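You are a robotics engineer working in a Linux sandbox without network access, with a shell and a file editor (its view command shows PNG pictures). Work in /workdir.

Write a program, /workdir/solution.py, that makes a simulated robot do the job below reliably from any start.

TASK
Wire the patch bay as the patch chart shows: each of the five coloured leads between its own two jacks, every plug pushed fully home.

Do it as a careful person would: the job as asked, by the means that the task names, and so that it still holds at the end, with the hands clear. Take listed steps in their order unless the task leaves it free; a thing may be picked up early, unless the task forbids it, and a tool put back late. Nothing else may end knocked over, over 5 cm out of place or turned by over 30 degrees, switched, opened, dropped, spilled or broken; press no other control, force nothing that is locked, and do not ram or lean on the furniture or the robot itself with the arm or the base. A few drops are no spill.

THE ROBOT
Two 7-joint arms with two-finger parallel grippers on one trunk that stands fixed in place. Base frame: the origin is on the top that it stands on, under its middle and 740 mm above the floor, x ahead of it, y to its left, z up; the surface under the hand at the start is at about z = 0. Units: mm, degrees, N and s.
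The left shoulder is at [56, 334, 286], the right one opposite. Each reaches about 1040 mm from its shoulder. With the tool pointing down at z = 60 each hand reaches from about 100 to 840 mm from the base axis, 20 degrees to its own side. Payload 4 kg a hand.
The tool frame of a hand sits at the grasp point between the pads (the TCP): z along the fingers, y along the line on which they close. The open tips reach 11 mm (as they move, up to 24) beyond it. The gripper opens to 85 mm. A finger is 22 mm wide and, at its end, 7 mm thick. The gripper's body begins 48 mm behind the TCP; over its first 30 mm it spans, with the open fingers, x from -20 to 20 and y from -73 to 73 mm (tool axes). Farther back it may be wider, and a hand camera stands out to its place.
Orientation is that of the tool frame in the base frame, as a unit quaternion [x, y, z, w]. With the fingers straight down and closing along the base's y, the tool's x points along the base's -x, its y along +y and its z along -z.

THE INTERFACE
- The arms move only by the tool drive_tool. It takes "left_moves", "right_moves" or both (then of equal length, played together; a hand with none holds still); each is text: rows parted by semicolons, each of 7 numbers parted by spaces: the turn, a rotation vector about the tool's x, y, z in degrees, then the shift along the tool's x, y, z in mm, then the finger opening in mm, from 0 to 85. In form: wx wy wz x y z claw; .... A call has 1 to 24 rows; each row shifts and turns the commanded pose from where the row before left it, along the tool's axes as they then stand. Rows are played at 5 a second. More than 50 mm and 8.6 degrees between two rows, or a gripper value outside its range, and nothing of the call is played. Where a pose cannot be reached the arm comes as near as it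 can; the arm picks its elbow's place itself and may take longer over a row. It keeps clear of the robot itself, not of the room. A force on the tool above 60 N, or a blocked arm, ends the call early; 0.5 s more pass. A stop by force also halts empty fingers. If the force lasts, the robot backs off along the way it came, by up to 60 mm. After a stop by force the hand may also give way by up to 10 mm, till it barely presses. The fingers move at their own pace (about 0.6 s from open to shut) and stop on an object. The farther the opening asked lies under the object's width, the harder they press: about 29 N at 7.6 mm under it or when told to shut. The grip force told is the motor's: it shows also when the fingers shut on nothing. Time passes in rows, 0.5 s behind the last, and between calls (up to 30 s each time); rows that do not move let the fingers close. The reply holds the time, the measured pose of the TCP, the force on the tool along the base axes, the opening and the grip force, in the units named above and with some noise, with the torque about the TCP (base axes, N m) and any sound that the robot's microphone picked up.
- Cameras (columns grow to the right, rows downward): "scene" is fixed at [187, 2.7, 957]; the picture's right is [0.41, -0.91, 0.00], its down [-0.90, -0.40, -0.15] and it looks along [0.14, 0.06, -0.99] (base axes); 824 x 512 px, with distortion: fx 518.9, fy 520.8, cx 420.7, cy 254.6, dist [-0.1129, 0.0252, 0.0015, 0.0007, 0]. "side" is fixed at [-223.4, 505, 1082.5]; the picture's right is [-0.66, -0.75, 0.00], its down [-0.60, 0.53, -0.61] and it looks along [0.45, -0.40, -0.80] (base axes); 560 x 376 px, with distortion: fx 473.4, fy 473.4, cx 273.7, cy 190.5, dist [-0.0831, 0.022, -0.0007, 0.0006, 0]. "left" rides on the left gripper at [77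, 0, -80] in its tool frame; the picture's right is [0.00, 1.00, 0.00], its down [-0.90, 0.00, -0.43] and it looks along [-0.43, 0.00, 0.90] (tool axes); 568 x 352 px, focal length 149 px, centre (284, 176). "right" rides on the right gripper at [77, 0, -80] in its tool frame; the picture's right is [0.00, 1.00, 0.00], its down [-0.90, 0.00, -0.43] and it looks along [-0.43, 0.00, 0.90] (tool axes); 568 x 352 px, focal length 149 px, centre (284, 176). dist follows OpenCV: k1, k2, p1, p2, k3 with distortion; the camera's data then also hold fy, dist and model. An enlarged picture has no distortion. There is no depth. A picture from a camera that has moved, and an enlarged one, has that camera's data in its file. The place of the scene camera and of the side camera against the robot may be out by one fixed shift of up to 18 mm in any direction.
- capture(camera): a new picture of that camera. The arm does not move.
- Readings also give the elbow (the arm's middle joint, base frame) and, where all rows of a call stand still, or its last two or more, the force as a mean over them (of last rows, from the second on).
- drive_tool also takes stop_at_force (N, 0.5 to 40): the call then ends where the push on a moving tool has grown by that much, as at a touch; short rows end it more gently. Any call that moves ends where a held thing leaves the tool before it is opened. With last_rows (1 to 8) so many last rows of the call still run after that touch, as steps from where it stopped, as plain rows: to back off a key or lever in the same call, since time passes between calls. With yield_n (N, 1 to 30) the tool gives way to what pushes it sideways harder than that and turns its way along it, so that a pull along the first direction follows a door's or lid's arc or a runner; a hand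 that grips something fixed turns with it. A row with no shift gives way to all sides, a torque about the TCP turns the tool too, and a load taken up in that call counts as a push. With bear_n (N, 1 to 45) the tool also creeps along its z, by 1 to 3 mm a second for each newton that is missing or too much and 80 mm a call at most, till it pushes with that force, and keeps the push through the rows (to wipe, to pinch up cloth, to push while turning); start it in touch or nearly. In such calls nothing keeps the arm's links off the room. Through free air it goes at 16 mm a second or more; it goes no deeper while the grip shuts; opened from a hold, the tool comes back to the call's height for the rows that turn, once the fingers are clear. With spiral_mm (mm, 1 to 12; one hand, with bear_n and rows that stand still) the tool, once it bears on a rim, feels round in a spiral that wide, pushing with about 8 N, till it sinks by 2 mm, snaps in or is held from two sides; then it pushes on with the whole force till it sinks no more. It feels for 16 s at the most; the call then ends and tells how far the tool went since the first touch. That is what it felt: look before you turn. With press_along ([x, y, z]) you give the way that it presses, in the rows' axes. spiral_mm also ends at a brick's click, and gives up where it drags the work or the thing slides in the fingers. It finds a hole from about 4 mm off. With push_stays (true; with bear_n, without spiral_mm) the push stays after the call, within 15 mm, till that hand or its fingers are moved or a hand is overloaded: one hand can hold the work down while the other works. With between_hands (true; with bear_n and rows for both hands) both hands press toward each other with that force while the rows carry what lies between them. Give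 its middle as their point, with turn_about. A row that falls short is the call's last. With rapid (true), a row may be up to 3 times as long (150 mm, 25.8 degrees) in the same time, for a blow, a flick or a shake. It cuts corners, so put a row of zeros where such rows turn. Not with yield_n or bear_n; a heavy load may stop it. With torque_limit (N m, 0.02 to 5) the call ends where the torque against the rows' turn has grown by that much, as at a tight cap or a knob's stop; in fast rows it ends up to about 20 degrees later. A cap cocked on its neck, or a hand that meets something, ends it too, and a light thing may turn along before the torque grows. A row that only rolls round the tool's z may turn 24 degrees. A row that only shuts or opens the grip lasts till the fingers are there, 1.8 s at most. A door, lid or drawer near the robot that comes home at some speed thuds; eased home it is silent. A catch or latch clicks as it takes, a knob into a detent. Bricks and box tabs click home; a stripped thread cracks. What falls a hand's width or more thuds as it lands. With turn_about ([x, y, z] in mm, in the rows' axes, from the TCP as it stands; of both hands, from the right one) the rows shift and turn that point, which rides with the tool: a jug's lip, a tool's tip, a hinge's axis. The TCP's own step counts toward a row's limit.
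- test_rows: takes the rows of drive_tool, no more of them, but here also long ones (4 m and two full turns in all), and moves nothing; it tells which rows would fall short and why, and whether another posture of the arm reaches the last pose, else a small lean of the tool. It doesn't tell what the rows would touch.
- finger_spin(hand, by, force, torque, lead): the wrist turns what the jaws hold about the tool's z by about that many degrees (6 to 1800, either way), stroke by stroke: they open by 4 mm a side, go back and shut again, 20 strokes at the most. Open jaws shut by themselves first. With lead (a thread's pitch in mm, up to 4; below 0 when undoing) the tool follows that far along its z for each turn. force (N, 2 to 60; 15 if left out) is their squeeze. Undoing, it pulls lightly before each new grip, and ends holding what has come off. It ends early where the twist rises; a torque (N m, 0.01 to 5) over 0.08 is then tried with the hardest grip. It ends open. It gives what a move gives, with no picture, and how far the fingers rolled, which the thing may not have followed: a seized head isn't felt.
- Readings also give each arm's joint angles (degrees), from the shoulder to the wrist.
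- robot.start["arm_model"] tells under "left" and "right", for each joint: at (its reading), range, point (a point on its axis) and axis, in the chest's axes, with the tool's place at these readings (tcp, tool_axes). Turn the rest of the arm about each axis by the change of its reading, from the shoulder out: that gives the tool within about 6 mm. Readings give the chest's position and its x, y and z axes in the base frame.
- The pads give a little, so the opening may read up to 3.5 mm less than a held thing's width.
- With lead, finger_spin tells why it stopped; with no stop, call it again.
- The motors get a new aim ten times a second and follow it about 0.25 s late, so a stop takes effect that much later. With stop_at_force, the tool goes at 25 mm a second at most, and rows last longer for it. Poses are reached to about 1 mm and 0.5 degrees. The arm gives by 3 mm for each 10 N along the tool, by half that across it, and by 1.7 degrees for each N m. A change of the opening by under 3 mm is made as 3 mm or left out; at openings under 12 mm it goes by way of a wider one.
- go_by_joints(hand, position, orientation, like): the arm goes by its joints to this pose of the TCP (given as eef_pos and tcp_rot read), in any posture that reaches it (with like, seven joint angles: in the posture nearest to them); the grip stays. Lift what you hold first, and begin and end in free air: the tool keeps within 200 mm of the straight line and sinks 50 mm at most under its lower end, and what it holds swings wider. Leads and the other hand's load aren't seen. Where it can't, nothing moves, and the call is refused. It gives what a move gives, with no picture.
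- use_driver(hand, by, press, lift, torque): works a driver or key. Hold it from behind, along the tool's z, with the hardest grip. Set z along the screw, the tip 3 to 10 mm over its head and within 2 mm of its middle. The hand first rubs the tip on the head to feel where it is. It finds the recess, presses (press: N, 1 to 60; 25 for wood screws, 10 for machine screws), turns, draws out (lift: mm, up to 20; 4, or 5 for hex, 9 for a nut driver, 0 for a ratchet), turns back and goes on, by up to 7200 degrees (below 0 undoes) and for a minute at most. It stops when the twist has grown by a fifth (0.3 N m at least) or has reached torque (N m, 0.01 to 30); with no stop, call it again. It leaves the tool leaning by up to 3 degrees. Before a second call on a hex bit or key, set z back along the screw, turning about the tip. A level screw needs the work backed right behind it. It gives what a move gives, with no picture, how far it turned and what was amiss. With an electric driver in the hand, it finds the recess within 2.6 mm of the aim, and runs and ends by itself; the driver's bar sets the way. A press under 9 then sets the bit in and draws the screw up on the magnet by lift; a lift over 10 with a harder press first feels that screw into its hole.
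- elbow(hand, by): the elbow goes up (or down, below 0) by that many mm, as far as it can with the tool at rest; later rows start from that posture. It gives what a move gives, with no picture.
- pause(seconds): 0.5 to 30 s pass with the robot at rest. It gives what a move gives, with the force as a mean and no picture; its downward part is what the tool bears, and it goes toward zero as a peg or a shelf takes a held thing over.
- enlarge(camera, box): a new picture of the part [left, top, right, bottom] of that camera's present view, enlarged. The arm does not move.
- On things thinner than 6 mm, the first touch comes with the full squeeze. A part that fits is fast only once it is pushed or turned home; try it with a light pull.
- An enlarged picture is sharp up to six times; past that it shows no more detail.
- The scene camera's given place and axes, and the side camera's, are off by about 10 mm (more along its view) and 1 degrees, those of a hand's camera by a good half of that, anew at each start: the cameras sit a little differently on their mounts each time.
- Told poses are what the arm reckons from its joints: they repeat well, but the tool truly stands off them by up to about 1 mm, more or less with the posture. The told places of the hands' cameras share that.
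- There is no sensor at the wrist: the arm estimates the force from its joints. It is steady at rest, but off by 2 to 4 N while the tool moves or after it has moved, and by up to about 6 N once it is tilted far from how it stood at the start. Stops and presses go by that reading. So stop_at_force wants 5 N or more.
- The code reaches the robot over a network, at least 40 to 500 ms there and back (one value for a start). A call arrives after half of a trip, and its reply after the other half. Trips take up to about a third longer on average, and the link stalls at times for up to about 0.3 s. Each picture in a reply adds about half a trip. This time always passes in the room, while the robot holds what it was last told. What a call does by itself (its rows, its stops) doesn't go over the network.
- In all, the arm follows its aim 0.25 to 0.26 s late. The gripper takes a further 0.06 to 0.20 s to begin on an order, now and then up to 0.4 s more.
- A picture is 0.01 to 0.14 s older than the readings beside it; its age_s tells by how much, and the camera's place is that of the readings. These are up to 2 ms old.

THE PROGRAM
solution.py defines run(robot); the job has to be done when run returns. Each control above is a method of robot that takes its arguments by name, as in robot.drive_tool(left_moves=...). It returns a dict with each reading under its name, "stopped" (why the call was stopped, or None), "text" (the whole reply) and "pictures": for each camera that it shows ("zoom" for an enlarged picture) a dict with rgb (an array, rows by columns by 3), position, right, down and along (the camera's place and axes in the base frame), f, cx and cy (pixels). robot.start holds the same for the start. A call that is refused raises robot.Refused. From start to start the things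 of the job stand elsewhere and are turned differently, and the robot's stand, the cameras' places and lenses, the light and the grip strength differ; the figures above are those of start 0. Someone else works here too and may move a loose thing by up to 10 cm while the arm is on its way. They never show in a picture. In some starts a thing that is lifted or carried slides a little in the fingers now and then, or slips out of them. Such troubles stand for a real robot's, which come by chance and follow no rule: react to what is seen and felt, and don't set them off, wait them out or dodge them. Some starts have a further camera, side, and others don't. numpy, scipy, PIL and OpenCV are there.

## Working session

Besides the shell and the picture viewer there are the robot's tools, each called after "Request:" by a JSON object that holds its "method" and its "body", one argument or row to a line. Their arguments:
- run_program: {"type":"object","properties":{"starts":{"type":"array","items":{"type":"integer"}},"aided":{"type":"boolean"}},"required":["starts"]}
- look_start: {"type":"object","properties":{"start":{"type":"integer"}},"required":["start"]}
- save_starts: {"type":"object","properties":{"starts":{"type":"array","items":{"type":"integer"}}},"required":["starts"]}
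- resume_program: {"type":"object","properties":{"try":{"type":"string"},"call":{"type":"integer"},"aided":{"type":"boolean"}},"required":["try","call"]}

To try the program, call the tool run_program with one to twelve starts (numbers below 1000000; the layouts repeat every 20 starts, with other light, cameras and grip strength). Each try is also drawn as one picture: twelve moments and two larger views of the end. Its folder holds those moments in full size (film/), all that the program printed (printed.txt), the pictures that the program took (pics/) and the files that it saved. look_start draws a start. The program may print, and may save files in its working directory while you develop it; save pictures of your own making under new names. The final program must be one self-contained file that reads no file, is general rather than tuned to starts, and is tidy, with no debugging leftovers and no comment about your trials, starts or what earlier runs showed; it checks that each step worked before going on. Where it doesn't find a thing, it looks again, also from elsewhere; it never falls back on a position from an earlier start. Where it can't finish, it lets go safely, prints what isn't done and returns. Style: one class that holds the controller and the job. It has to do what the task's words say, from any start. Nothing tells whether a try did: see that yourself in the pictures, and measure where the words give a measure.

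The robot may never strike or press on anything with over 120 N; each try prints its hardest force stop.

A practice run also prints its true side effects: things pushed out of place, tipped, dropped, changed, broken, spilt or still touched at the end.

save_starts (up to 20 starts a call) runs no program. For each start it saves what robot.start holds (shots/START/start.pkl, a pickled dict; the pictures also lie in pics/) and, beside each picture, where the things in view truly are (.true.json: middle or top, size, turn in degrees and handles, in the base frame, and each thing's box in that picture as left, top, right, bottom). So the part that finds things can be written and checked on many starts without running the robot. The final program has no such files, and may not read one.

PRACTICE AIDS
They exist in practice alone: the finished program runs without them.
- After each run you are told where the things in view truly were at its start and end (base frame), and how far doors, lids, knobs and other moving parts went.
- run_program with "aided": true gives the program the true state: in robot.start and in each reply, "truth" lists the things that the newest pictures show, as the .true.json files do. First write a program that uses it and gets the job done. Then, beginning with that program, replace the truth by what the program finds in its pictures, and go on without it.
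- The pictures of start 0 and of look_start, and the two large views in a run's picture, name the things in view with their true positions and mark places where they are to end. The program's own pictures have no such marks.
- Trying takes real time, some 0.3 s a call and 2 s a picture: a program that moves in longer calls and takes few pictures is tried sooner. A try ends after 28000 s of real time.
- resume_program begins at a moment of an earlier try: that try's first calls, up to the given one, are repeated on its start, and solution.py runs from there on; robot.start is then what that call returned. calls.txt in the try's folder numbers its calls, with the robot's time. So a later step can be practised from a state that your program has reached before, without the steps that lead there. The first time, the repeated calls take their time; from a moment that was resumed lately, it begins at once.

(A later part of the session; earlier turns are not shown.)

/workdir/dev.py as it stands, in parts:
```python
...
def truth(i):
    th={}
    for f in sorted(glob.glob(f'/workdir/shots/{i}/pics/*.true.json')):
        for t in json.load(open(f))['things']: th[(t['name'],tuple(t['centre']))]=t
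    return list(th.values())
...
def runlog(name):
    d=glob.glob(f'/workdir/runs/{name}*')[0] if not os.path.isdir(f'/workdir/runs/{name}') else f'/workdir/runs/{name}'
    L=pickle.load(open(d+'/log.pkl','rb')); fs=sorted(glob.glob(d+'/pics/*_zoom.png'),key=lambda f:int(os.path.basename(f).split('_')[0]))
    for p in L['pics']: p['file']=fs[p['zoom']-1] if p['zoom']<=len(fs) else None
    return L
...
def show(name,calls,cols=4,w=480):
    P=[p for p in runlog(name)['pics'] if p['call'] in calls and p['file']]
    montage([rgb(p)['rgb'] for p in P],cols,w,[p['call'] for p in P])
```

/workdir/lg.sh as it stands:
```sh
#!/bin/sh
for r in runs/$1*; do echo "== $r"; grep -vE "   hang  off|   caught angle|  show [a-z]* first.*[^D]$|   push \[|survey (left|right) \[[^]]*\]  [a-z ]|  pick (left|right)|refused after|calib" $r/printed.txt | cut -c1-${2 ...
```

```bash
cd /workdir && cat src/f_plan.py
```

```text
    # ------------------------------------------------------------ grasps

    @staticmethod
    def grasp_stance(plug, hold, roll=0.0):
        """The stances that take plugs in a hold, rolled about the plug's axis from right above it."""
        way, held = pin_way(plug), hold_way(hold)
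        across, roll = np.cross(UP, level(plug[..., 3])), np.radians(roll)[..., None]
        down = np.cos(roll) * np.cross(across, way) + np.sin(roll) * across
        held_down = unit(np.array([-held[2], 0, held[0]]))
        axes = (np.stack([np.broadcast_to(way, down.shape), down, np.cross(way, down)], -1)
                @ np.array([held, held_down, np.cross(held, held_down)]))
        return stance_of(plug[..., :3] - axes @ held_point(hold), axes)

    def grasps(self, hand, plug, angle, margin=2.0):
        """The grasps of a plug at an angle that have room, each as deep as the things round it allow."""
        tips = np.array([[x, y, PAD_END] for x in (-PAD_HALF, PAD_HALF) for y in (-GAP / 2 - 7, GAP / 2 + 7)])
        others = [other for other in self.loose_ones() if np.linalg.norm(other[:3] - plug[:3]) > 10]
        rolls, found = np.arange(-180.0, 180.0, 4.0), {}
        for depth in np.arange(3.0, 8.1, 0.5):
            hold = hold_for(angle, depth)
            stances = self.grasp_stance(plug, hold, rolls)
            axes = axes_of(stances)
            corners = stances[:, None, :3] + tips @ axes.transpose(0, 2, 1)
            fits = np.flatnonzero(np.all(corners[..., 2] > self.floor_under(corners) + 0.7, 1)
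                                  & (axes[:, 2, 2] < -0.3) & (np.abs(stances[:, 4]) < 45))
            rooms = self.hand_clearance(hand, stances[fits, :3], axes[fits])
            balls = stances[fits, None, :3] + HAND_BALLS[:, :3] @ axes[fits].transpose(0, 2, 1)
            crowds = np.full(len(fits), 20.0)
            for other in others:
                apart = to_segment(balls, *plug_points(other, (BOOT_END, PIN_TIP - 5))) - HAND_BALLS[:, 3]
                crowds = np.minimum(crowds, apart.min(1) - BARREL_RADIUS)
            costs = (1.5 * ramp(rooms, 8, 0) + 2 * ramp(crowds, 3, -5) + max(6 - depth, 0) / 2 - depth / 50
                     + np.abs(stances[fits, 4]) / 30 + self.loop_cost(stances[fits]) + 2.5 * self.setback_cost(stances[fits]))
            for k, room, crowd, cost in zip(fits, rooms, crowds, costs):
                if room > margin and crowd > -4 and (k not in found or cost < found[k]["cost"]):
                    found[k] = {"stance": stances[k], "hold": hold, "roll": rolls[k], "cost": cost}
        return sorted(found.values(), key=lambda grasp: grasp["cost"])

    def best_grasps(self, hand, plug, angle, count):
        """A few reachable grasps that differ plainly in their roll, each with the route down to it."""
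        kept = []
        for grasp in self.reachable(hand, self.grasps(hand, plug, angle)):
            if len(kept) < count and all(abs(wrap(grasp["roll"] - other["roll"])) > 20 for other in kept):
                route = self.approach(hand, grasp["stance"])
                kept += [dict(grasp, route=route)] if route else []
        return kept

    def approach(self, hand, stance):
        """The stances from the two for a last look at a plug down to its grasp; None if there is no room."""
        for rise in (0.0, 30.0, 60.0):
            looks = side_steps(shifted(drawn_back(stance, 95 + rise), rise * UP), 50.0)
            route = [*looks, backed(stance, 40 + rise), stance]
            if self.route_clearance(hand, looks) > 8 and self.route_clearance(hand, route) >= 0:
                return route
        return None

    def cord_entry(self, plug):
        """Where in the bay's frame a plug's cord, run on straight, first comes near its edge; and whether it goes under."""
        cord = self.in_bay(plug_points(plug, np.arange(BOOT_END, -170.0, -5.0)))[:, :2]
        edge = np.clip(cord, -BAY_HALF, BAY_HALF)
        gaps = np.linalg.norm(cord - edge, axis=1)
        return edge[np.argmin(gaps + 0.3 * np.arange(len(cord)))], gaps.min() < 3

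    def picks(self, hand, plugs):
        """Options that take one of a lead's plugs from where it rests.

        A cord that runs under the bay may be round a foot, and then comes free only by its outer end.
        """
        entries = [self.cord_entry(plug) for plug in plugs]
        outermost = max((abs(entry[0]) for entry, _ in entries), default=0.0)
        return [{"plug": plug, "grasp": grasp, "route": [*grasp["route"], shifted(grasp["stance"], 120 * UP)],
                 "cost": cost + grasp["cost"] + 5 * (under and abs(entry[0]) < outermost > BAY_HALF[0] - 25)}
                for (plug, (entry, under)), (angle, cost) in product(zip(plugs, entries), GRASP_ANGLES)
                for grasp in self.best_grasps(hand, plug, angle, 4)]

    def cord_picks(self, hand, spots):
        """Options that pinch a cord off the desk at one of these places."""
        options = []
        for spot, turn, slant in product(spots, (0, 180, -20, 20, 160, 200), (0.0, -20.0, 20.0)):
            stance = stance_with(np.array([-np.sign(slant) * PAD_HALF, 0, PAD_END]), spot[:3] * [1, 1, 0], spot[3] + turn, slant)
            options.append({"route": [shifted(stance, 120 * UP), shifted(stance, 15 * UP), stance],
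                            "cost": abs(slant) / 10 + (turn % 180 > 0) + 2 * self.setback_cost(stance[None])[0]
                            + self.loop_cost(stance[None])[0] + ramp(self.route_clearance(hand, [stance]), 15, 0)})
        return options

    @staticmethod
    def catch_route(stance, far):
        """The stances from the two for a look at a hanging plug, from so far, to the one that takes it."""
        return [*side_steps(drawn_back(stance, far), 80.0), drawn_back(stance, 50), stance]

    def catch_ways(self, plug, heading, prices):
        """Options that take a hanging plug from about a heading, at one of the angles that have a price.

        The pads right what they meet askew, and fingers that are too steep bring the hand against the cord.
        """
        options = []
        for turn, (angle, price), most in product(range(-80, 81, 20), prices.items(), (8, 20, 45)):
            x, y, z = pin_way(plug) @ turned(heading + turn)
            slant, lean = np.degrees([np.arcsin(x), np.arctan2(y, -z)])
            hold, taken = hold_for(angle, CATCH_DEPTH), np.clip(lean, -most, most)
            stance = stance_with(held_point(hold), plug[:3], heading + turn, slant - angle, taken)
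            cost = (2 * price + abs(turn) / 30 + abs(taken) / 40 + ((lean - taken) / 18) ** 2
                    + 2 * self.setback_cost(stance[None])[0] + ramp(stance[5], -60, -85) + 4 * ramp(stance[5], -33, -26))
            if abs(lean - taken) < 35 and abs(lean) > most - 25 and stance[5] < -24:
                options.append({"route": self.catch_route(stance, 100), "hold": hold, "cost": cost})
        return options

    # ------------------------------------------------------------ ways for a held plug

    def insertions(self, hand, jack, hold, margin=0.0):
        """The ways to stand a held plug in a jack that leave the hand room: its stance at home, and a cost."""
        tip, home = held_point(hold, PIN_TIP), self.on_bay(JACKS[jack]) - UP * PIN_LENGTH
        headings = np.arange(0.0, 360.0, 15.0)
        stances = np.array([stance_with(tip, home, self.bay[2] + heading, -hold[3], hold[4]) for heading in headings])
        rooms = self.hand_clearance(hand, stances[:, :3], axes_of(stances))
        costs = (2 * ramp(rooms, 7, 0) + 3 * ramp(np.abs(wrap(stances[:, 3] - OWN_SIDE[hand])), 45, 150)
                 + self.loop_cost(stances) + self.setback_cost(stances))
        for other in self.seated:
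            x, y, _ = np.moveaxis((JACKS[other] - JACKS[jack]) @ turned(headings), -1, 0)
            costs += 3 * ramp(np.abs(y), 26, 14) * ramp(x, 85, 45) * (x > 0)      # over the cord of a neighbour
        costs += 4 * any(to_segment(self.on_bay(JACKS[jack]), *plug_points(other, (BOOT_END, PIN_TIP))) < 18
                         for other in self.loose_ones())
        return [{"jack": jack, "hold": hold, "stance": stance, "cost": cost}
                for stance, cost, room in zip(stances, costs, rooms) if room >= margin]

    def homes(self, hand, colour, hold, margin=0.0, extra=0.0):
        """The insertions of a held plug in its lead's jacks that the arm can reach, with their cost as the second."""
        ways = []
        for jack, twin in (self.wiring[colour], self.wiring[colour][::-1]):
            self.seated[twin] = colour
            costs = {way["stance"][3]: way["cost"] for way in self.insertions(hand, jack, hold, margin)}
            del self.seated[twin]
            ways += [dict(way, beside_twin=costs.get(way["stance"][3], np.inf))
                     for way in self.insertions(hand, jack, hold, margin)]
        return [dict(way, **{price: way[price] + way["strain"] + extra for price in ("cost", "beside_twin")})
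                for way in self.reachable(hand, ways)]

    def catch_homes(self, hand, colour):
        """The same for a plug that is yet to be caught, at the usual angle or a steeper one."""
        return [way for angle, cost in CATCH_ANGLES[:2]
                for way in self.homes(hand, colour, hold_for(angle, CATCH_DEPTH), 2.0, cost)]

    @staticmethod
    def over(home):
        """The stance in which a plug is held right over the jack that it is home in at this one."""
        return shifted(home, UP * (PIN_LENGTH + HOVER))

    @staticmethod
    def windings(stance, heading):
        """A stance once for each sensible way of turning to it from a heading."""
        turns = [turn for turn in wrap(stance[3] - heading) + np.array([-360, 0, 360]) if abs(turn) < 240]
        return [np.r_[stance[:3], heading + turn, stance[4:]] for turn in turns]

    @staticmethod
    def hanger(spot, heading, slant, hold):
        """The stance in which a held plug's twin hangs at a spot."""
        return np.r_[spot + turned(heading) @ (HANG + HANG_PER_TILT * (slant + hold[3])), heading, 0.0, slant]

    def onward(self, stance, home):
        """The stances that take a held plug from one to over its jack, keeping its height, and then home."""
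        return [raised(self.over(home), stance[2]), home]

    def pairings(self, first, homes):
        """Ways for one hand to seat its plug while the other, leaning away on its own side, waits with the twin.

        Each has for both hands a stance to begin from and an insertion.
        """
        second, side, found = other_than(first), 1 if first == "right" else -1, []
        for way, heading in product(homes[first], side * np.arange(15.0, 181.0, 27.5)):
            home, apart = way["stance"], level(heading) - level(way["stance"][3])
            rest = [(then["beside_twin"] + abs(wrap(then["stance"][3] - heading)) / 90, then)
                    for then in homes[second] if then["jack"] != way["jack"] and then["beside_twin"] < np.inf]
            if rest and np.linalg.norm(apart) > 1.5 and side * apart[1] > 0.5:
                cost, then = min(rest, key=lambda pair: pair[0])
                spot, hold = self.on_bay(JACKS[way["jack"]]) * [1, 1, 0] + WAIT_AWAY * level(heading), then["hold"]
                last = np.r_[then["stance"][:3], heading + wrap(then["stance"][3] - heading), then["stance"][4:]]
                found += [{"first": first, "ways": {first: way, second: dict(then, stance=last)},
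                           "begins": {first: raised(self.over(home), height + 20),
                                      second: stance_with(held_point(hold), spot + height * UP, heading, -min(hold[3], 45))},
                           "cost": way["cost"] + cost + (2 - side * apart[1]) / 2} for height in (165.0, 205.0, 245.0)]
        return found

    def showings(self, hand, colour, hold):
        """Options that hold a lead up so that the other hand can catch its free plug and each can go to its jack.

        If this hand's hold doesn't do for a jack, it has to let go and catch its plug anew. A plug
        that hangs askew is best turned so that it points across the other hand's way.
        """
        other, pairs, options = other_than(hand), [], []
        anew = [dict(way, cost=way["cost"] + 5, beside_twin=np.inf, anew=True) for way in self.catch_homes(hand, colour)]
        homes = {hand: anew + (self.homes(hand, colour, hold) if firm(hold) else []), other: self.catch_homes(other, colour)}
        for pair in self.pairings(hand, homes) + self.pairings(other, homes):
            begin, stance = pair["begins"][hand], pair["begins"][other]
            spot = stance[:3] + axes_of(stance) @ held_point(pair["ways"][other]["hold"])
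            cost = (pair["cost"] + (pair["first"] == other) + 2 * self.setback_cost(stance[None])[0]
                    + sum(ramp(to_segment(stance[:3] - 65 * UP, *loop), 70, 20)
                          + ramp(to_segment(begin[:3] - 65 * UP, *loop), 70, 20) / 2 for loop in self.loops()))
            pairs.append(dict(pair, spot=spot, stance=stance, cost=cost))
        for who in HANDS:
            pairs = [dict(pair, cost=pair["cost"] + pair["strain"] / 2)
                     for pair in self.reachable(who, pairs, lambda pair: pair["begins"][who])]
        for pair, (turn, slant, cost) in product(sorted(pairs, key=lambda pair: pair["cost"])[:500], HANGERS):
            begin, way = pair["begins"][hand], pair["ways"][hand]
            if self.droop is not None:
                cost += 5 * ramp(abs(level(pair["stance"][3] - begin[3] - turn) @ self.droop), 0.25, 0.65)
            options.append(dict(pair, cost=pair["cost"] + cost, route=[
                self.hanger(pair["spot"], begin[3] + turn, slant, hold), begin,
                *([] if "anew" in way else self.onward(begin, way["stance"]))]))
        return [dict(option, cost=option["cost"] + option["strain"] / 2)
                for option in self.reachable(hand, options, lambda option: option["route"][0])]

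    def catches(self, hand, colour, showing):
        """Options that look at the plug which the other hand lets hang, take it and can go on to its jack.

        Each has the "prices" of that insertion for the angles at which the plug may be caught.
        """
        planned, meant, options = showing["stance"][3], showing["ways"][hand], []
        price = "cost" if hand == showing["first"] else "beside_twin"
        ways = [way for angle, cost in CATCH_ANGLES for way in self.homes(hand, colour, hold_for(angle, CATCH_DEPTH), 2.0, cost)
                if way["jack"] == meant["jack"] and way[price] < meant[price] + 4]
        prices = {way["hold"][3]: way[price] for way in sorted(ways, key=lambda way: -way[price])}
        homes = [way for way in ways if way["hold"][3] == meant["hold"][3] and way[price] < meant[price] + 1.5]
        for turn in (0, -20, 20, -40, 40):
            stance = stance_with(held_point(meant["hold"]), showing["spot"], planned + turn, -meant["hold"][3])
            cost = abs(turn) / 20 + self.setback_cost(stance[None])[0]
            options += [{"route": self.catch_route(stance, 150), "later": self.onward(stance, home), "prices": prices,
                         "cost": cost + way[price] + abs(home[3] - stance[3]) / 60}
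                        for way in homes for home in self.windings(way["stance"], planned)]
        return options

    def rehearse(self, hand, colour):
        """Whether both hands could do their parts if this one had picked up the lead."""
        active, self.active = self.active, other_than(hand)
        showing = self.choose(hand, self.showings(hand, colour, hold_for(50.0)))
        self.active = hand
        catch = showing and self.choose(other_than(hand), self.catches(other_than(hand), colour, showing))
        self.active = active
        return bool(catch)

    def wiring_order(self):
        """The order of the leads in which those before leave the hands the most room for each.

        Each step is rated by the stances at its jacks, and those of the best order are then rehearsed.
        """
        def steps_of(order):
            return [(colour, frozenset(order[:count])) for count, colour in enumerate(order)]

        def suppose(done):
            self.seated = {jack: colour for colour in done for jack in self.wiring[colour]}

        costs, rehearsed = {}, set()
        for colour, done in {step for order in permutations(self.wiring) for step in steps_of(order)}:
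            suppose(done)
            homes = {hand: self.catch_homes(hand, colour) for hand in HANDS}
            pairs = self.pairings("left", homes) + self.pairings("right", homes)
            costs[colour, done] = min((pair["cost"] for pair in pairs), default=20.0) ** 1.5
        for _ in range(25):
            order = min(permutations(self.wiring), key=lambda order: sum(map(costs.get, steps_of(order))))
            doubts = [step for step in steps_of(order) if step not in rehearsed]
            if not doubts:
                break
            colour, done = step = max(doubts, key=costs.get)
            suppose(done)
            costs[step] += 10 * sum(not self.rehearse(hand, colour) for hand in HANDS) ** 2
            rehearsed.add(step)
        suppose(())
        return order
```

```bash
cd /workdir && cat src/b_arm.py src/c_move.py
```

```text
    # ------------------------------------------------------------ arm model

    @staticmethod
    def arm_model(told, chest, axes):
        spins = unit(np.array(told["axis"]) @ axes)
        return {"at": np.radians(told["at"]), "range": np.radians(told["range"]),
                "points": chest + np.array(told["point"]) @ axes, "spins": spins,
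                "skews": np.array([np.cross(np.eye(3), spin) for spin in spins]),
                "tcp": chest + np.array(told["tcp"]) @ axes,
                "axes": Rotation.from_matrix((np.array(told["tool_axes"]) @ axes).T).as_matrix()}

    def forward(self, hand, joints):
        """Tool place and axes, joint places and joint axes for a batch of postures."""
        model = self.models[hand]
        turn, shift = np.tile(np.eye(3), (len(joints), 1, 1)), np.zeros((len(joints), 3))
        points, spins = [], []
        for angle, point, spin, skew in zip((joints - model["at"]).T, model["points"], model["spins"], model["skews"]):
            points.append(turn @ point + shift)
            spins.append(turn @ spin)
            angle = angle[:, None, None]
            turn = turn @ (np.eye(3) + np.sin(angle) * skew + (1 - np.cos(angle)) * (skew @ skew))
            shift = points[-1] - turn @ point
        return turn @ model["tcp"] + shift, turn @ model["axes"], np.stack(points, 1), np.stack(spins, 1)

    def step_toward(self, hand, joints, stances):
        """One least-squares step of a batch of postures, as the arm takes it, and how far off they were."""
        place, axes, points, spins = self.forward(hand, joints)
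        twist = Rotation.from_matrix(axes_of(stances) @ axes.transpose(0, 2, 1)).as_rotvec()
        error = np.hstack([(stances[:, :3] - place) / 1000, twist])
        motion = np.concatenate([np.cross(spins, place[:, None] - points) / 1000, spins], 2)
        low, high = self.models[hand]["range"].T
        free = np.ones(joints.shape)
        for _ in range(2):
            weighted = motion * free[..., None]
            system = motion.transpose(0, 2, 1) @ weighted + 1e-4 * np.eye(6)
            change = np.clip((weighted @ np.linalg.solve(system, error[..., None]))[..., 0], -0.5, 0.5)
            free[(joints + change < low) | (joints + change > high)] = 1e-4
        return np.clip(joints + change, low, high), np.linalg.norm(error * [1000, 1000, 1000, 200, 200, 200], axis=1)

    def posture(self, hand):
        return np.radians(self.readings[hand + "_joint angles"])

    def tool(self, hand):
        axes = Rotation.from_quat(self.readings[hand + "_tcp_rot"]).as_matrix()
        return np.array(self.readings[hand + "_eef_pos"], float), axes

    def force(self, hand):
        return np.array(self.readings[hand + "_contact_force"], float)

    def stance(self, hand, near=0.0):
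        """The hand's stance, with its heading within half a turn of the one given."""
        stance = stance_of(*self.tool(hand))
        stance[3] = near + wrap(stance[3] - near)
        return stance

    # ------------------------------------------------------------ clearances

    def on_bay(self, points):
        return np.r_[self.bay[:2], BAY_TOP] + points @ turned(self.bay[2]).T

    def in_bay(self, points):
        return (points - np.r_[self.bay[:2], BAY_TOP]) @ turned(self.bay[2])

    def room_distance(self, points):
        """How far points are from the bay, its plugs, the chart and the wall behind the chart."""
        local = self.in_bay(points)
        out = np.concatenate([np.abs(local[..., :2]) - BAY_HALF, local[..., 2:]], -1)
        distance = np.linalg.norm(np.maximum(out, 0), axis=-1) + np.minimum(out.max(-1), 0)
        over = np.maximum(local[..., 2] - (BARREL_HALF - BOOT_END), 0) ** 2
        for jack in self.seated:
            aside = (local[..., 0] - JACKS[jack, 0]) ** 2 + (local[..., 1] - JACKS[jack, 1]) ** 2
            distance = np.minimum(distance, np.sqrt(aside + over) - BARREL_RADIUS)
        return np.minimum(distance, self.chart_distance(points) + 3 - 11 * ramp(points[..., 2], 60, 160))

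    def chart_distance(self, points):
        """How far points are from the chart and from the wall behind it."""
        x, y, z = np.moveaxis((points - np.r_[self.chart[:2], 0]) @ turned(self.chart[2]), -1, 0)
        ahead = z * np.sin(CHART_LEAN) - y * np.cos(CHART_LEAN)
        chart = np.maximum(np.maximum(np.abs(x) - CHART_HALF_WIDTH, z - CHART_TOP), ahead)
        wall = WALL_BEHIND - WALL_ASKEW * np.maximum(np.abs(x) - CHART_HALF_WIDTH, 0) - y
        return np.minimum(chart, wall)

    def body_distance(self, hand, points):
        """How far points are from the mast, the arms' feet and the other arm, unless that is yet to be parked."""
        other = other_than(hand)
        rods = [([-100, 0, 80], [45, 0, 80], 42), ([0, 0, 0], [0, 0, 60], 48), ([0, 0, 100], [-200, 0, 950], 30)]
        for model in self.models.values():
            rods.append((model["points"][1] * [1, 1, 0], model["points"][1], 55))
        if other != self.active:
            tool, _, joints, _ = self.forward(other, self.posture(other)[None])
            chain = [*joints[0, [1, 3, 5]], tool[0]]
            rods += [(a, b, 75) for a, b in zip(chain, chain[1:])]
        return np.min([to_segment(points, np.array(a, float), np.array(b, float)) - r for a, b, r in rods], 0)

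    def hand_clearance(self, hand, places, axes):
        """The least room round the hand in each pose, or slack of its lead; the fingers' ends may touch the desk."""
        points = places[..., None, :] + HAND_BALLS[:, :3] @ np.swapaxes(axes, -1, -2)
        distance = self.room_distance(points)
        rest = points[..., FINGER_BALLS:, :]
        shoulder = self.models[hand]["points"][1]
        distance[..., FINGER_BALLS:] = np.min([distance[..., FINGER_BALLS:], rest[..., 2], self.body_distance(hand, rest),
                                               to_segment(rest, shoulder, shoulder + 300 * UP) - 65], 0)
        room = (distance - HAND_BALLS[:, 3]).min(-1)
        if self.anchor is None or not self.holds_plug(hand):
            return room
        return np.minimum(room, TETHER - np.linalg.norm(places - self.anchor, axis=-1))

    def loops(self):
        """For each finished lead, the ends of a line round which its cord is apt to be."""
        return [self.on_bay(JACKS[jacks] + 95 * UP) for jacks in self.wiring.values() if set(jacks) <= set(self.seated)]

    def loop_cost(self, stances):
        """How deep the hand's body is among the cords of the finished leads, in each stance."""
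        points = stances[:, None, :3] + HAND_BALLS[-12:, :3] @ axes_of(stances).transpose(0, 2, 1)
        aparts = [(to_segment(points, *loop) - HAND_BALLS[-12:, 3]).min(1) for loop in self.loops()]
        return sum((0.8 * ramp(apart, 70, -30) for apart in aparts), np.zeros(len(stances)))

    def setback_cost(self, stances):
        """How often something has failed near each stance, counting double where the hand was turned alike."""
        cost = np.zeros(len(stances))
        for failed in self.setbacks:
            alike = np.linalg.norm(wrap(stances[:, 3:] - failed[3:]), axis=1) < 25
            cost += ramp(np.linalg.norm(stances[:, :3] - failed[:3], axis=1), 45, 30) * (1 + alike)
        return cost

    def arm_clearance(self, hand, joints):
        """The least room round the elbow and forearm in each posture."""
        points = self.forward(hand, joints)[2]
        points = np.stack([(points[:, 1] + 2 * points[:, 3]) / 3, points[:, 3],
                           (points[:, 3] + points[:, 4]) / 2, points[:, 4], points[:, 5]], 1)
        distance = np.min([self.room_distance(points), self.body_distance(hand, points), points[..., 2]], 0)
        return (distance - ARM_RADII).min(1)

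    # ------------------------------------------------------------ planning

    def strain_of(self, hand, joints, room):
        """How near each posture is to the joints' limits, to straight or overbent joints and to the things round it."""
        angles = np.degrees(joints)
        low, high = np.degrees(self.models[hand]["range"].T)
        slack = np.minimum(angles - low, high - angles)
        return (ramp(slack.min(1), 12, 0) + 2 * ramp(slack[:, [3, 5]].min(1), 8, 0) + 2 * ramp(room, 20, 0)
                + ramp(angles[:, 3], 40, 15) + ramp(angles[:, 5], 18, 3) + 2 * ramp(angles[:, [1, 5]].min(1), -12, -35))

    def follow(self, hand, joints, routes):
        """Plays routes on the model from these postures: each one's strain, inf where it fails, and last posture."""
        length = max(map(len, routes))
        routes = np.array([np.vstack([route, np.tile(route[-1], (length - len(route), 1))]) for route in routes])
        joints, strain = joints.copy(), np.zeros(len(routes))
        tightest = min(self.arm_clearance(hand, self.posture(hand)[None])[0] - 3, 0)
        overbent = np.minimum(joints[:, 5] - 0.1, WRIST_OVERBENT)
        for row in range(length):
            live = np.flatnonzero(np.isfinite(strain))
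            if not len(live):
                break
            now = joints[live]
            for _ in range(3):
                now, error = self.step_toward(hand, now, routes[live, row])
            room = self.arm_clearance(hand, now)
            jump = np.degrees(np.abs(now - joints[live]).max(1))
            cost = self.strain_of(hand, now, room) + ramp(jump, 14, 30)
            cost[(error > 1.5) | (room < tightest) | (jump > 30) | (now[:, 5] < overbent[live])] = np.inf
            joints[live], strain[live] = now, np.maximum(strain[live], cost)
        return strain, joints

    def postures_for(self, hand, stances):
        """For each stance, elbow-up postures with the elbow swung differently; NaN where there is none."""
        foot = self.models[hand]["points"][1]
        wrists = stances[:, :3] - 310 * axes_of(stances)[..., 2] - foot
        spin = self.models[hand]["spins"][0, 2]
        found = []
        for swing in (0, -35, 35, -70, 70):
            joints = np.tile(np.radians([0.0, 30, swing, 95, 0, 60, 0]), (len(stances), 1))
            place, _, points, _ = self.forward(hand, joints[:1])
            joints[:, 0] = np.radians(wrap(spin * (heading_of(wrists) - heading_of(points[0, 5] - foot))))
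            place, axes, _, spins = self.forward(hand, joints)
            want = axes_of(stances)[..., 0]
            joints[:, 6] = np.clip(np.arctan2(np.sum(np.cross(axes[..., 0], want) * spins[:, 6], 1),
                                              np.sum(axes[..., 0] * want, 1)), -3.0, 3.0)
            for _ in range(14):
                joints, error = self.step_toward(hand, joints, stances)
            joints[(error > 0.5) | (joints[:, 5] < WRIST_OVERBENT)] = np.nan
            found.append(joints)
        return np.stack(found, 1)

    def swing_is_clear(self, hand, start, end):
        """Whether the arm stays clear, and near the straight line, while its joints go from start to end.

        A hand that holds a lead has to keep pointing down, or the cord would fall over it.
        """
        joints = np.linspace(start, end, 25)
        places, axes, _, _ = self.forward(hand, joints)
        return (places[:, 2].min() > min(places[0, 2], places[-1, 2]) - 25
                and to_segment(places, places[0], places[-1] + 0.01).max() < 180
                and (axes[:, 2, 2].max() < -0.3 or not self.holds_plug(hand))
                and self.hand_clearance(hand, places, axes).min() > 0 and self.arm_clearance(hand, joints).min() > 0)

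    def reachable(self, hand, choices, stance_in=lambda choice: choice["stance"]):
        """The choices whose stance the arm can take with room for its hand and elbow, each with the strain of it."""
        if not choices:
            return []
        stances, places = np.unique([stance_in(choice) for choice in choices], axis=0, return_inverse=True)
        postures = self.postures_for(hand, stances).reshape(-1, 7)
        room = self.arm_clearance(hand, np.nan_to_num(postures))
        strains = np.where((room > 0) & np.isfinite(postures[:, 0]), self.strain_of(hand, postures, room), np.inf)
        strains = strains.reshape(len(stances), -1).min(1)
        strains[self.hand_clearance(hand, stances[:, :3], axes_of(stances)) < 0] = np.inf
        return [dict(choice, strain=strain) for choice, strain in zip(choices, strains[places.ravel()]) if strain < np.inf]

    def clear_batches(self, hand, options):
        """The cheapest of the options whose routes leave the hand room, some at a time."""
        clear = (option for option in sorted(options, key=lambda option: option["cost"])
                 if self.route_clearance(hand, option["route"]) >= 0)
        return islice(iter(lambda: list(islice(clear, 40)), []), 5)

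    def choose(self, hand, options):
        """The cheapest option that the arm can play, with its "hand", "lead_in" and "swing" filled in; or None.

        An option has a cost and a route of stances. The hand rises, comes over the route's
        beginning, either in a straight line or by a swing of its joints, and sinks to it. Stances
        for "later" have to be within reach from the route's end once the other arm has made room.
        """
        for batch in self.clear_batches(hand, options):
            for plan in sorted(self.ways_into(hand, batch), key=lambda plan: plan["cost"]):
                if plan["swing"] is None or self.swing_is_clear(hand, self.risen_posture(hand), plan["swing"]):
                    return plan
        return None

    def playable(self, hand, options):
        """The cheapest option whose route the hand can play from where it is; or None."""
        for batch in self.clear_batches(hand, options):
            routes = [in_rows([self.stance(hand, option["route"][0][3]), *option["route"]]) for option in batch]
            costs, _ = self.follow(hand, np.tile(self.posture(hand), (len(batch), 1)), routes)
            if np.isfinite(costs).any():
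                return batch[np.argmin(costs + [option["cost"] for option in batch])]
        return None

    def ways_into(self, hand, options):
        """A plan for each way in which the arm can come to an option's route and play it."""
        here, posture = self.stance(hand), self.posture(hand)
        tightest = min(self.route_clearance(hand, [here]) - 3, 0)
        tops = np.array([raised(option["route"][0], SAFE_Z) for option in options])
        trials = []
        for option, top, postures in zip(options, tops, self.postures_for(hand, tops)):
            for laps in (-360, 0, 360):
                start = np.r_[here[:3], top[3] + wrap(here[3] - top[3]) + laps, here[4:]]
                lead_in = [start, raised(start, SAFE_Z), top]
                if abs(start[3] - top[3]) < 300 and self.route_clearance(hand, lead_in) >= tightest:
                    trials.append((dict(option, lead_in=lead_in, swing=None), posture, len(in_rows(lead_in)) / 50))
            trials += [(dict(option, lead_in=[top], swing=joints), joints, 0.4 + np.abs(joints - posture).max() / 4)
                       for joints in postures if np.isfinite(joints).all()]
        if not trials:
            return []
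        strains, ends = self.follow(hand, np.array([joints for _, joints, _ in trials]),
                                    [in_rows([*plan["lead_in"], *plan["route"]]) for plan, _, _ in trials])
        if "later" in options[0]:
            active, self.active = self.active, other_than(hand)
            strains += self.follow(hand, ends, [in_rows([plan["route"][-1], *plan["later"]]) for plan, _, _ in trials])[0]
            self.active = active
        return [dict(plan, hand=hand, cost=plan["cost"] + effort + strain)
                for (plan, _, effort), strain in zip(trials, strains) if np.isfinite(strain)]

    def risen_posture(self, hand):
        joints = self.posture(hand)[None]
        here = self.stance(hand)
        for stance in in_rows([here, raised(here, SAFE_Z)]):
            for _ in range(2):
                joints, _ = self.step_toward(hand, joints, stance[None])
        return joints[0]

    def route_clearance(self, hand, route):
        rows = in_rows(route)
        return self.hand_clearance(hand, rows[:, :3], axes_of(rows)).min()

    # ------------------------------------------------------------ motion

    def ask(self, control, **arguments):
        """Calls one of the robot's controls and notes what its microphone picked up."""
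        reply = getattr(self.robot, control)(**arguments)
        self.heard.update(sound for sound in ("snap", "pop") if sound in reply["text"])
        return reply

    def row_texts(self, hand, stances, step=45.0, turn=7.5):
        """The rows that take the hand from where it is through the stances."""
        rows = in_rows([self.stance(hand, stances[0][3]), *stances], step, turn)
        axes = axes_of(rows)
        back = axes[:-1].transpose(0, 2, 1)
        turns = Rotation.from_matrix(back @ axes[1:]).as_rotvec(degrees=True) if len(rows) > 1 else []
        shifts = (back @ np.diff(rows[:, :3], axis=0)[..., None])[..., 0]
        return [" ".join(f"{x:.3f}" for x in (*w, *s, self.openings[hand])) for w, s in zip(turns, shifts)]

    def drive(self, hand, rows, **guard):
        """Plays rows; False if the robot stopped them early."""
        for first in range(0, len(rows), 24):
            self.readings = self.ask("drive_tool", **{hand + "_moves": ";".join(rows[first:first + 24])}, **guard)
            if self.readings["stopped"]:
                return False
        return True

    def move(self, hand, stances, step=45.0, turn=7.5, **guard):
        """Goes through the stances; False if the hand did not arrive."""
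        self.readings = dict(self.readings, stopped=None)
        if not self.drive(hand, self.row_texts(hand, stances, step, turn), **guard):
            return False
        miss = self.stance(hand, stances[-1][3]) - stances[-1]
        return np.linalg.norm(miss[:3]) < 8 and np.linalg.norm(miss[3:]) < 4

    def play(self, hand, routes, costs, **how):
        """Goes along the cheapest of these routes that the arm can play; False if it can't, or did not arrive."""
        self.readings = dict(self.readings, stopped=None)
        way = self.playable(hand, [{"route": route, "cost": cost} for route, cost in zip(routes, costs)])
        return bool(way) and self.move(hand, way["route"], **how)

    def among_cords(self, hand):
        place = self.tool(hand)[0]
        return place[2] < SAFE_Z - 5 and any(to_segment(place, *loop) < 200 for loop in self.loops())

    def wriggle(self, hand, routes_from, force=6, tries=16):
        """Feels its way along the first that it can of the routes from a stance; whether it got to the end.

        Where a cord holds the hand back, it gives that some slack, slips out from under it and tries anew.
        """
        start = self.stance(hand)
        for slip in islice(cycle(SLIPS), tries):
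            routes = routes_from(self.stance(hand, start[3]))
            arrived = self.play(hand, routes, range(0, 2 * len(routes), 2), stop_at_force=force)
            if not self.readings["stopped"]:
                return arrived
            here = self.stance(hand, start[3])
            slack = shifted(here, (start - here)[:3] * 30 / max(np.linalg.norm((start - here)[:3]), 30))
            self.play(hand, [[slack]], [0], step=15.0)
            side = -1 if here[5] > 0 else 1
            slip = np.r_[turned(here[3]) @ (np.array(slip[:3]) * [side, 1, 1]), np.array(slip[3:]) * [1, 1, side]]
            self.play(hand, [[slack + share * slip] for share in (1.0, 0.6, 0.3)], range(3), stop_at_force=7)
        return False

    def set_fingers(self, hand, opening):
        self.openings[hand] = opening
        self.drive(hand, [f"0 0 0 0 0 0 {opening}"] * 2)

    def swing(self, hand, posture):
        """Takes the arm to a posture by its joints, in legs short enough for it to find its way; whether it did."""
        joints = np.linspace(self.posture(hand), posture, 25)
        places, axes, _, _ = self.forward(hand, joints)
        turn = Rotation.from_matrix(axes[1:] @ axes[:-1].transpose(0, 2, 1)).magnitude().sum()
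        done, leg = 0, 24 // min(1 + int(np.degrees(turn) / 130), 4)
        while done < 24 and leg > 1:
            k = min(done + leg, 24)
            try:
                self.readings = self.ask("go_by_joints", hand=hand, position=places[k].tolist(),
                                         orientation=Rotation.from_matrix(axes[k]).as_quat().tolist(),
                                         like=np.degrees(joints[k]).tolist())
            except self.robot.Refused:
                leg //= 2
                continue
            if self.readings["stopped"]:
                return False
            done = k
        return done == 24

    def begin(self, plan):
        """Brings the hand to the first stance of a chosen plan; whether it arrived."""
        hand = plan["hand"]
        self.parked.discard(hand)
        if self.among_cords(hand):
            self.wriggle(hand, lambda here: [[raised(here, SAFE_Z)]])
        if plan["swing"] is not None:
            self.move(hand, [raised(self.stance(hand), SAFE_Z)])
            if not self.swing(hand, plan["swing"]):
                return False
        return self.move(hand, [*plan["lead_in"][-2:], plan["route"][0]])

    def park(self, hand):
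        """Draws a hand up beside its own shoulder, on the side away from the other arm."""
        if hand in self.parked:
            return
        side = 1 if hand == "left" else -1
        foot = self.models[hand]["points"][1] * [1, 1, 0]
        heading, heights = self.stance(hand)[3], (500.0, 400.0) if self.holds_plug(hand) else (400.0,)
        options = []
        for bearing in side * np.arange(-60.0, 91.0, 15.0):
            for turn, height in product((0, -60, 60, -120, 120, 180), heights):
                stance = np.r_[foot + 260 * level(bearing) + height * UP, heading + turn, 0, 0]
                if self.route_clearance(hand, [stance]) > 40:
                    options.append({"route": [stance], "cost": abs(bearing - 75 * side) / 20 + (heights[0] - height) / 40})
        plan = self.choose(hand, options)
        if plan and self.begin(plan):
            self.parked.add(hand)

    def take_turn(self, hand):
        """Clears the other arm out of this one's way."""
        self.active = other_than(hand)
        self.park(self.active)
        self.active = hand
```

```bash
cd /workdir && ./lg.sh 047_start116 330; ./lg.sh 047_start109 330
```

```text
== runs/047_start116
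[45 t151 r772] order b g r w y
[45 t151 r772] WIRE blue
[97 t342 r1214] WIRE green
[112 t388 r1295]   WORK FREE True (array([57.5, 67. ]), np.False_) calls 4 [ 73.5 120.2 367.6]
[114 t388 r1302]   HOLD  55 [-0.4 -0.8 -0.2  1.8 -0.3] 1.14 tilt 57.1 true 57 dcentre [-0.2 -1.4 -0.5]
[114 t388 r1302]   LIFT [-0.4 -0.8 23.6 56.8 -0.3] [389.9 -30.4 420.6 -38.4  -0.1   0.3] None [1.2, -0.4, -3.2] 14.0
[157 t506 r1579] WIRE red
[209 t676 r1886] WIRE white
[267 t863 r2260] WIRE yellow
[281 t914 r2380]   WORK FREE True (array([137. ,  19.9]), np.False_) calls 4 [335.7 -92.4 368.8]
[282 t914 r2387]   BAY [14.6 -7.9  7.5] [0.07, 0.38] true [] [283.5  28.7 -80.7]
[283 t914 r2398]   HOLD  45 [ 3.4 -0.5 -3.8 35.4  0.8] 1.14 tilt 35.9 true 30 dcentre [ 1.9 -0.3 -3.3]
[283 t914 r2398]   LIFT [ 1.6 -0.5 20.4 80.4  0.8] [ 186.9 -301.8  421.8  -80.4   -0.3  -44.6] None [0.3, 0.4, -0.5] 14.0
[307 t1002 r2569]   HAND OVER
[327 t1087 r2762]   CATCH FAILED [(319, 40, 371, ''), (321, 14, 543, ''), (323, 40, 371, ''), (325, 40, 371, ''), (327, 40, 372, '')]
[368 t1216 r3065]   NO STAND OVER right 6 [ 0.3  0.  22.1 45.   0. ] [ 379.2 -219.3  181.   -70.3    0.1  -44.9] [(165, np.float64(3.2)), (-180, np.float64(3.1)), (-105, np.float64(2.1)), (-90, np.float64(1.8))] [-4.3, 30.4, 13.2, 112.6, -42.6, 75.2, -27.3] [324.3 -58.5  71. ]
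[368 t1216 r3065]   LINE UP FAILED 6 [284.   33.5 -80.2] [0.32, 0.31] 45 [ 0.7 -0.4  0.5  0.2 -0.2] 1.39 tilt 0.1 true 1 dcentre [-0.5 -0.4  0.3] 13.6
[371 t1230 r3080] WIRE yellow
[371 t1230 r3080]   PULL 5
    !! call 376 heard: pop
[380 t1301 r3244]   LAID DOWN [273.6   4.5 205.2]
[380 t1301 r3244] WIRE yellow
[408 t1403 r3424]   CATCH FAILED [(403, 14, 330, ''), (404, 14, 480, ''), (404, 14, 480, ''), (407, 14, 542, ''), (408, 40, 399, '')]
[412 t1422 r3451]   LAID DOWN [272.1   8.4 205.6]
[430 t1477 r3502] inspect 2:0/1.86/1.86 7:1/1.34/1.34 8:0/1.72/1.72 3:0/2.12/2.12 0:0/1.80/1.80 10:0/1.82/1.82 1:0/2.18/2.18 11:0/1.89/1.89   
[430 t1477 r3502] WIRE yellow
[448 t1529 r3578]   LIFT [-0.4  0.2 25.1 45.2 -0.4] [ 282.3 -321.   481.1   82.8   -0.1   -0.2] None [-0.6, -1.1, -3.4] 14.0
[511 t1729 r3860] inspect 2:0/1.76/1.76 7:0/1.61/1.61 8:0/1.41/1.41 3:0/1.78/1.78 0:0/2.15/2.15 10:0/1.80/1.80 1:0/1.97/1.97 11:0/1.50/1.50 6:0/2.16/2.16 5:0/1.95/1.95   
[514 t1739 r3865] END seated 10 places 8
== runs/047_start109
[51 t147 r800] order g b r w y
[51 t147 r800] WIRE green
[101 t322 r1186] WIRE blue
[152 t472 r1501]   HOLD  55 [ 1.8 -0.6  0.4 12.5  0.5] 1.31 tilt 12.6 true 14 dcentre [ 0.1 -0.8  0.5]
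[153 t472 r1505]   NO STAND OVER right 2 [ 1.7 -0.6 24.3 67.5  0.5] [287.8  46.9 195.7 -15.4   0.  -54.9] [(135, np.float64(2.0)), (150, np.float64(4.1))] [11.5, 56.7, -43.3, 78.0, -12.6, 83.5, -59.3] [220.6  91.3  71. ]
[153 t472 r1505]   LINE UP FAILED 2 [246.8  31.2 -91.7] [0.53, 0.55] 55 [ 1.8 -0.6  0.4 12.5  0.5] 1.31 tilt 12.6 true 14 dcentre [ 0.1 -0.8  0.5] 13.6
[156 t486 r1522] WIRE blue
[156 t486 r1522]   PULL 7
    !! call 161 heard: pop
[203 t618 r1790] WIRE red
[258 t788 r2135] WIRE white
[308 t927 r2380] WIRE yellow
[343 t1027 r2585]   NO STAND OVER left 6 [-2.8 -2.2 23.8 45.5 -0.4] [231.4 147.1 198.9  58.9  -0.1 -45. ] [(165, np.float64(0.2)), (-180, np.float64(0.1)), (-105, np.float64(1.5)), (-90, np.float64(2.0))] [-30.4, 21.5, -36.7, 131.3, -33.3, 57.0, -40.5] [343.2  18.9 260.9]
[343 t1027 r2585]   LINE UP FAILED 6 [244.9  33.8 -90.4] [0.23, 0.21] 45 [-0.3 -2.2 -1.2  0.5 -0.4] 1.69 tilt 0.5 true 1 dcentre [-0.7 -2.   0.6] 13.9
[343 t1027 r2585]   HAND OVER
[404 t1226 r2957] inspect 3:1/1.91/1.91 8:0/1.47/1.47 7:0/1.83/1.83 2:0/1.94/1.94 10:0/1.42/1.42 0:0/2.26/2.26 11:0/1.79/1.79 1:0/1.81/1.81 5:0/1.97/1.97 6:1/1.46/1.46   
[406 t1235 r2965] END seated 10 places 6
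```

```bash
cd /workdir && ./lg.sh 047_start110 260; cat dev.py; cat x10.py
```

```text
== runs/047_start110
[45 t147 r873] order g b r w y
[45 t147 r873] WIRE green
[99 t331 r1224] WIRE blue
[148 t485 r1571]   PUSH FAILED [[8.7, 25.6, 7.6], [8.8, 6.8, 2.3]] 2 head 90 35 [0.7 0.2 0.4 1.6 0. ] 1.43 tilt 1.8 true 0 dcentre [-0.  -1.   1.2]
[153 t492 r1591]   REPUSHED [[-2.4, 12.2, 4.6], [-2.8, 13.8, 4.9], [-2.7, 10.3, 3.8]] 2 head 90 35 [0.7 0.2 0.4 1.6 0. ] 1.43 tilt 1.8 true 0 dcentre [-0.  -1.   1.2]
[155 t502 r1603] WIRE red
[221 t731 r2058] WIRE white
[276 t921 r2438] WIRE yellow
[305 t1008 r2602]   WORK FREE False (array([137., -67.]), np.False_) calls 18 [ 224.  -109.6  216. ]
[305 t1008 r2602]   LIFT None [ 216.8 -193.9  269.  -112.2    0.6   22.8] None [0.6, -0.7, 1.0] 0.0
[313 t1025 r2621]   BAY [-30.  -39.7  -6.7] [0.08, 0.41] true [([282.0, -3.0, 27.0], -93.0)] [281.6  -2.9 -93. ]
[313 t1025 r2626] WIRE yellow
    !! call 334 heard: thud, thud
stopped in row 7 (right hand): the held th
[338 t1088 r2777]   WORK FREE False (array([ 88.1, -65.9]), np.True_) calls 9 [126.2 -94.4  31.7]
[338 t1088 r2777]   LIFT None [ 180.3 -124.1   84.7 -130.     0.1   23.3] None [1.8, -0.2, 1.0] 0.0
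[345 t1104 r2802]   BAY [ 8.5 -7.2  7. ] [0.07, 0.4] true [([291.0, -11.0, 27.0], -86.0)] [289.5 -10.1 -86. ]
[345 t1104 r2808] WIRE yellow
[370 t1163 r2908]   WORK FREE False (array([101. , -64.4]), np.True_) calls 9 [145.4 -91.6  52.3]
[370 t1163 r2908]   LIFT None [ 209.  -161.5  105.3 -118.6   -0.1   23.5] None [2.6, -0.8, -0.8] 0.0
[377 t1178 r2930]   BAY [  9.9 -10.2   6.1] [0.1, 0.4] true [([300.0, -21.0, 27.0], -80.0)] [300.5 -20.6 -80.1]
[392 t1221 r2976] inspect 3:0/2.00/2.00 8:0/1.92/1.92 7:1/1.88/1.88 2:0/1.67/1.67 0:2/1.79/1.54 10:0/1.36/1.36 1:0/1.83/1.83 11:0/2.05/2.05   
[392 t1221 r2976] WIRE yellow
[419 t1291 r3063]   WORK FREE False (array([137., -67.]), np.False_) calls 15 [ 205.6 -100.3  143.8]
[419 t1291 r3063]   LIFT None [ 235.3 -239.3  196.8 -106.2    0.1   50.7] None [4.9, 0.3, -0.4] 0.0
[428 t1306 r3091] WIRE yellow
[448 t1357 r3165]   WORK FREE False (array([134.7, -67. ]), np.True_) calls 9 [176.3 -87.6  29.4]
[448 t1357 r3165]   LIFT None [ 231.9 -206.5   82.4 -108.    -0.4   23.4] None [1.4, 0.4, -0.1] 0.0
[455 t1373 r3181] WIRE yellow
[461 t1387 r3194]   NOT SIGHTED [array([  51.4, -163.7,    9.6,  190. ,   -8.4]), array([ 241.1, -216.9,   11.3,  268.6,  -11.1])] None
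[484 t1457 r3263] inspect 3:0/1.99/1.99 8:1/2.00/2.00 7:0/1.92/1.92 2:0/1.80/1.80 0:2/1.78/1.64 10:0/1.88/1.88 1:1/1.89/1.89 11:0/2.03/2.03   
[484 t1457 r3263] WIRE yellow
[509 t1528 r3363]   WORK FREE False (array([103.8, -67. ]), np.False_) calls 13 [ 244.8 -157.6  219.6]
[509 t1528 r3363]   LIFT None [ 170.5 -283.7  272.6 -115.2    0.2   26.4] stopped in row 1 (right hand): the force on the tool changed by as much as was asked; the commanded pose now lies on the row's line, as far along as the tool got [2.8, 2.8, -5.9] 13.7
[517 t1560 r3411]   BAY [-21.2   3.7  -9.3] [0.06, 0.36] true [([274.0, -16.0, 27.0], -92.0)] [272.9 -16.5 -91.7]
DEV CAP
[517 t1560 r3413] END seated 8 places 12
import pickle,json,glob,time,sys,types,os
src=''.join(open(f).read() for f in sorted(glob.glob('/workdir/src/[a-y]_*.py')))
exec(compile(src,'solution','exec'))
from PIL import Image
def load(p):
    d=json.load(open(p+'.json')); d={k:(np.array(v) if isinstance(v,list) else v) for k,v in d.items()}
    d['rgb']=np.array(Image.open(p+'.png').convert('RGB')); return d
def truth(i):
    th={}
    for f in sorted(glob.glob(f'/workdir/shots/{i}/pics/*.true.json')):
        for t in json.load(open(f))['things']: th[(t['name'],tuple(t['centre']))]=t
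    return list(th.values())
def job(i):
    s=pickle.load(open(f'/workdir/shots/{i%20}/start.pkl','rb')); return PatchBayJob(types.SimpleNamespace(start=s))
np.set_printoptions(precision=2,suppress=True,linewidth=160)
def runlog(name):
    d=glob.glob(f'/workdir/runs/{name}*')[0] if not os.path.isdir(f'/workdir/runs/{name}') else f'/workdir/runs/{name}'
    L=pickle.load(open(d+'/log.pkl','rb')); fs=sorted(glob.glob(d+'/pics/*_zoom.png'),key=lambda f:int(os.path.basename(f).split('_')[0]))
    for p in L['pics']: p['file']=fs[p['zoom']-1] if p['zoom']<=len(fs) else None
    return L
def rgb(p):
    if p['rgb'] is None: p['rgb']=np.array(Image.open(p['file']).convert('RGB'))
    return p
def montage(ims,cols,w=480,labels=None,out='/workdir/v/a.png'):
    h=int(w*352/568); T=[]
    for k,im in enumerate(ims):
        c=cv2.resize(np.ascontiguousarray(im[...,::-1]),(w,h),interpolation=cv2.INTER_AREA if w<568 else cv2.INTER_CUBIC)
        if labels: cv2.putText(c,str(labels[k]),(4,14),0,0.5,(0,255,255),1)
        T.append(c)
    while len(T)%cols: T.append(np.zeros_like(T[0]))
    cv2.imwrite(out,np.vstack([np.hstack(T[i:i+cols]) for i in range(0,len(T),cols)]))
def show(name,calls,cols=4,w=480):
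    P=[p for p in runlog(name)['pics'] if p['call'] in calls and p['file']]
    montage([rgb(p)['rgb'] for p in P],cols,w,[p['call'] for p in P])


def run(robot):
    t = robot.start["t"]
    name, call, hand, colour, dz = min([("044_start81", 147, None, "red", 417), ("044_start88", 158, None, "white", 427), ("044_start90", 485, None, "white", 1340)], key=lambda e: abs(e[4] - t))
    J = resumed(robot, name, call)
    L = pickle.load(open(f"/workdir/runs/{name}/log.pkl", "rb"))
    J.readings = robot.pause(seconds=0.5)
    hand = [p for p in L["pics"] if p["call"] == call][0]["hand"]
    J.openings = {h: 0.0 if J.holds_plug(h) else GAP for h in HANDS}; J.active = hand; J.colour = colour
    def tr():
        r = robot.capture(camera="scene"); print([(t["centre"], t.get("tilt")) for t in r.get("truth", []) if t["name"] == colour + " plug"])
    def todo():
        print(J.stance(hand), J.force(hand)); tr()
        J.set_fingers(hand, GAP); tr()
        rest = J.force(hand)
        print(J.stance(hand), J.force(hand))
        J.tag = "stuck"; J.photograph(hand, J.tool(hand)[0] - 25 * UP, 45.0)
        J.move(hand, [shifted(J.stance(hand), {"044_start81": 7, "044_start88": 13, "044_start90": 6}[name] * UP)])
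        J.tag = "stuck"; J.photograph(hand, J.tool(hand)[0] - 25 * UP, 45.0)
        rest = J.force(hand)
        J.set_fingers(hand, 0.0); tr()
        print(J.stance(hand), J.force(hand), J.readings[hand + "_opening"])
        J.push_home(hand, shifted(J.stance(hand), -4 * UP), rest); tr()
        J.tag = "stuck"; J.photograph(hand, J.tool(hand)[0] - 25 * UP, 45.0)
    finish(J, todo)
```

```bash
cd /workdir && ls runs/047_start110 runs/047_start110/film | head -40; python - <<'E'
from dev import *
L=runlog('047_start110')
print([(p['call'],p['hand'][0],p['tag'] and p['tag'][0]) for p in L['pics'] if p['call']>270])
for t in truth(10): print(t['name'],t['centre'],t.get('yaw'),t.get('tilt'))
E
```

```text
runs/047_start110:
calls.txt
film
film.png
log.pkl
pics
printed.txt
solution.py

runs/047_start110/film:
00_0s.png
01_62s.png
02_90s.png
03_179s.png
04_269s.png
05_339s.png
06_491s.png
07_612s.png
08_871s.png
09_1202s.png
10_1335s.png
11_1560s.png
[(280, 'r', None), (282, 'r', None), (283, 'r', None), (311, 'r', None), (313, 'r', None), (316, 'r', None), (318, 'r', None), (322, 'r', None), (324, 'r', None), (325, 'r', None), (343, 'r', None), (345, 'r', None), (348, 'r', None), (350, 'r', None), (354, 'r', None), (356, 'r', None), (357, 'r', None), (375, 'r', None), (377, 'r', None), (380, 'r', None), (386, 'r', None), (389, 'r', None), (392, 'r', None), (398, 'r', None), (400, 'r', None), (425, 'r', None), (427, 'r', None), (428, 'r', None), (432, 'r', None), (434, 'r', None), (435, 'r', None), (453, 'r', None), (455, 'r', None), (459, 'r', None), (461, 'r', None), (464, 'r', None), (466, 'r', None), (467, 'r', None), (471, 'r', None), (476, 'r', None), (479, 'r', None), (484, 'r', None), (490, 'r', None), (492, 'r', None), (515, 'r', None), (517, 'r', None)]
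red patch lead [408.0, 343.0, 3.0] None None
red plug [287.0, 359.0, 7.0] -88.0 90
red plug [288.0, 319.0, 7.0] -88.0 90
yellow patch lead [273.0, -88.0, 3.0] None None
yellow plug [152.0, -74.0, 7.0] -87.0 90
yellow plug [154.0, -114.0, 7.0] -87.0 90
blue patch lead [324.0, -189.0, 3.0] None None
blue plug [203.0, -182.0, 7.0] -84.0 90
blue plug [207.0, -222.0, 7.0] -84.0 90
green patch lead [431.0, 74.0, 3.0] None None
green plug [411.0, -47.0, 7.0] 0.0 90
green plug [451.0, -47.0, 7.0] 0.0 90
white patch lead [427.0, 240.0, 3.0] None None
white plug [324.0, 264.0, 7.0] -94.0 90
white plug [320.0, 224.0, 7.0] -94.0 90
patch bay [312.0, 38.0, 27.0] -86.0 0
```

```bash
cd /workdir && python - <<'E'
from dev import *
im=cv2.imread('shots/10/pics/000_scene.png'); print(im.shape)
c=cv2.resize(im[60:330,330:640],None,fx=3.5,fy=3.5,interpolation=cv2.INTER_CUBIC); cv2.imwrite('v/b.png',c)
show('047_start110',[280,311,313,316,343,345,348,375,377,425,427,515],4,480)
E
```

```text
(512, 824, 3)
```

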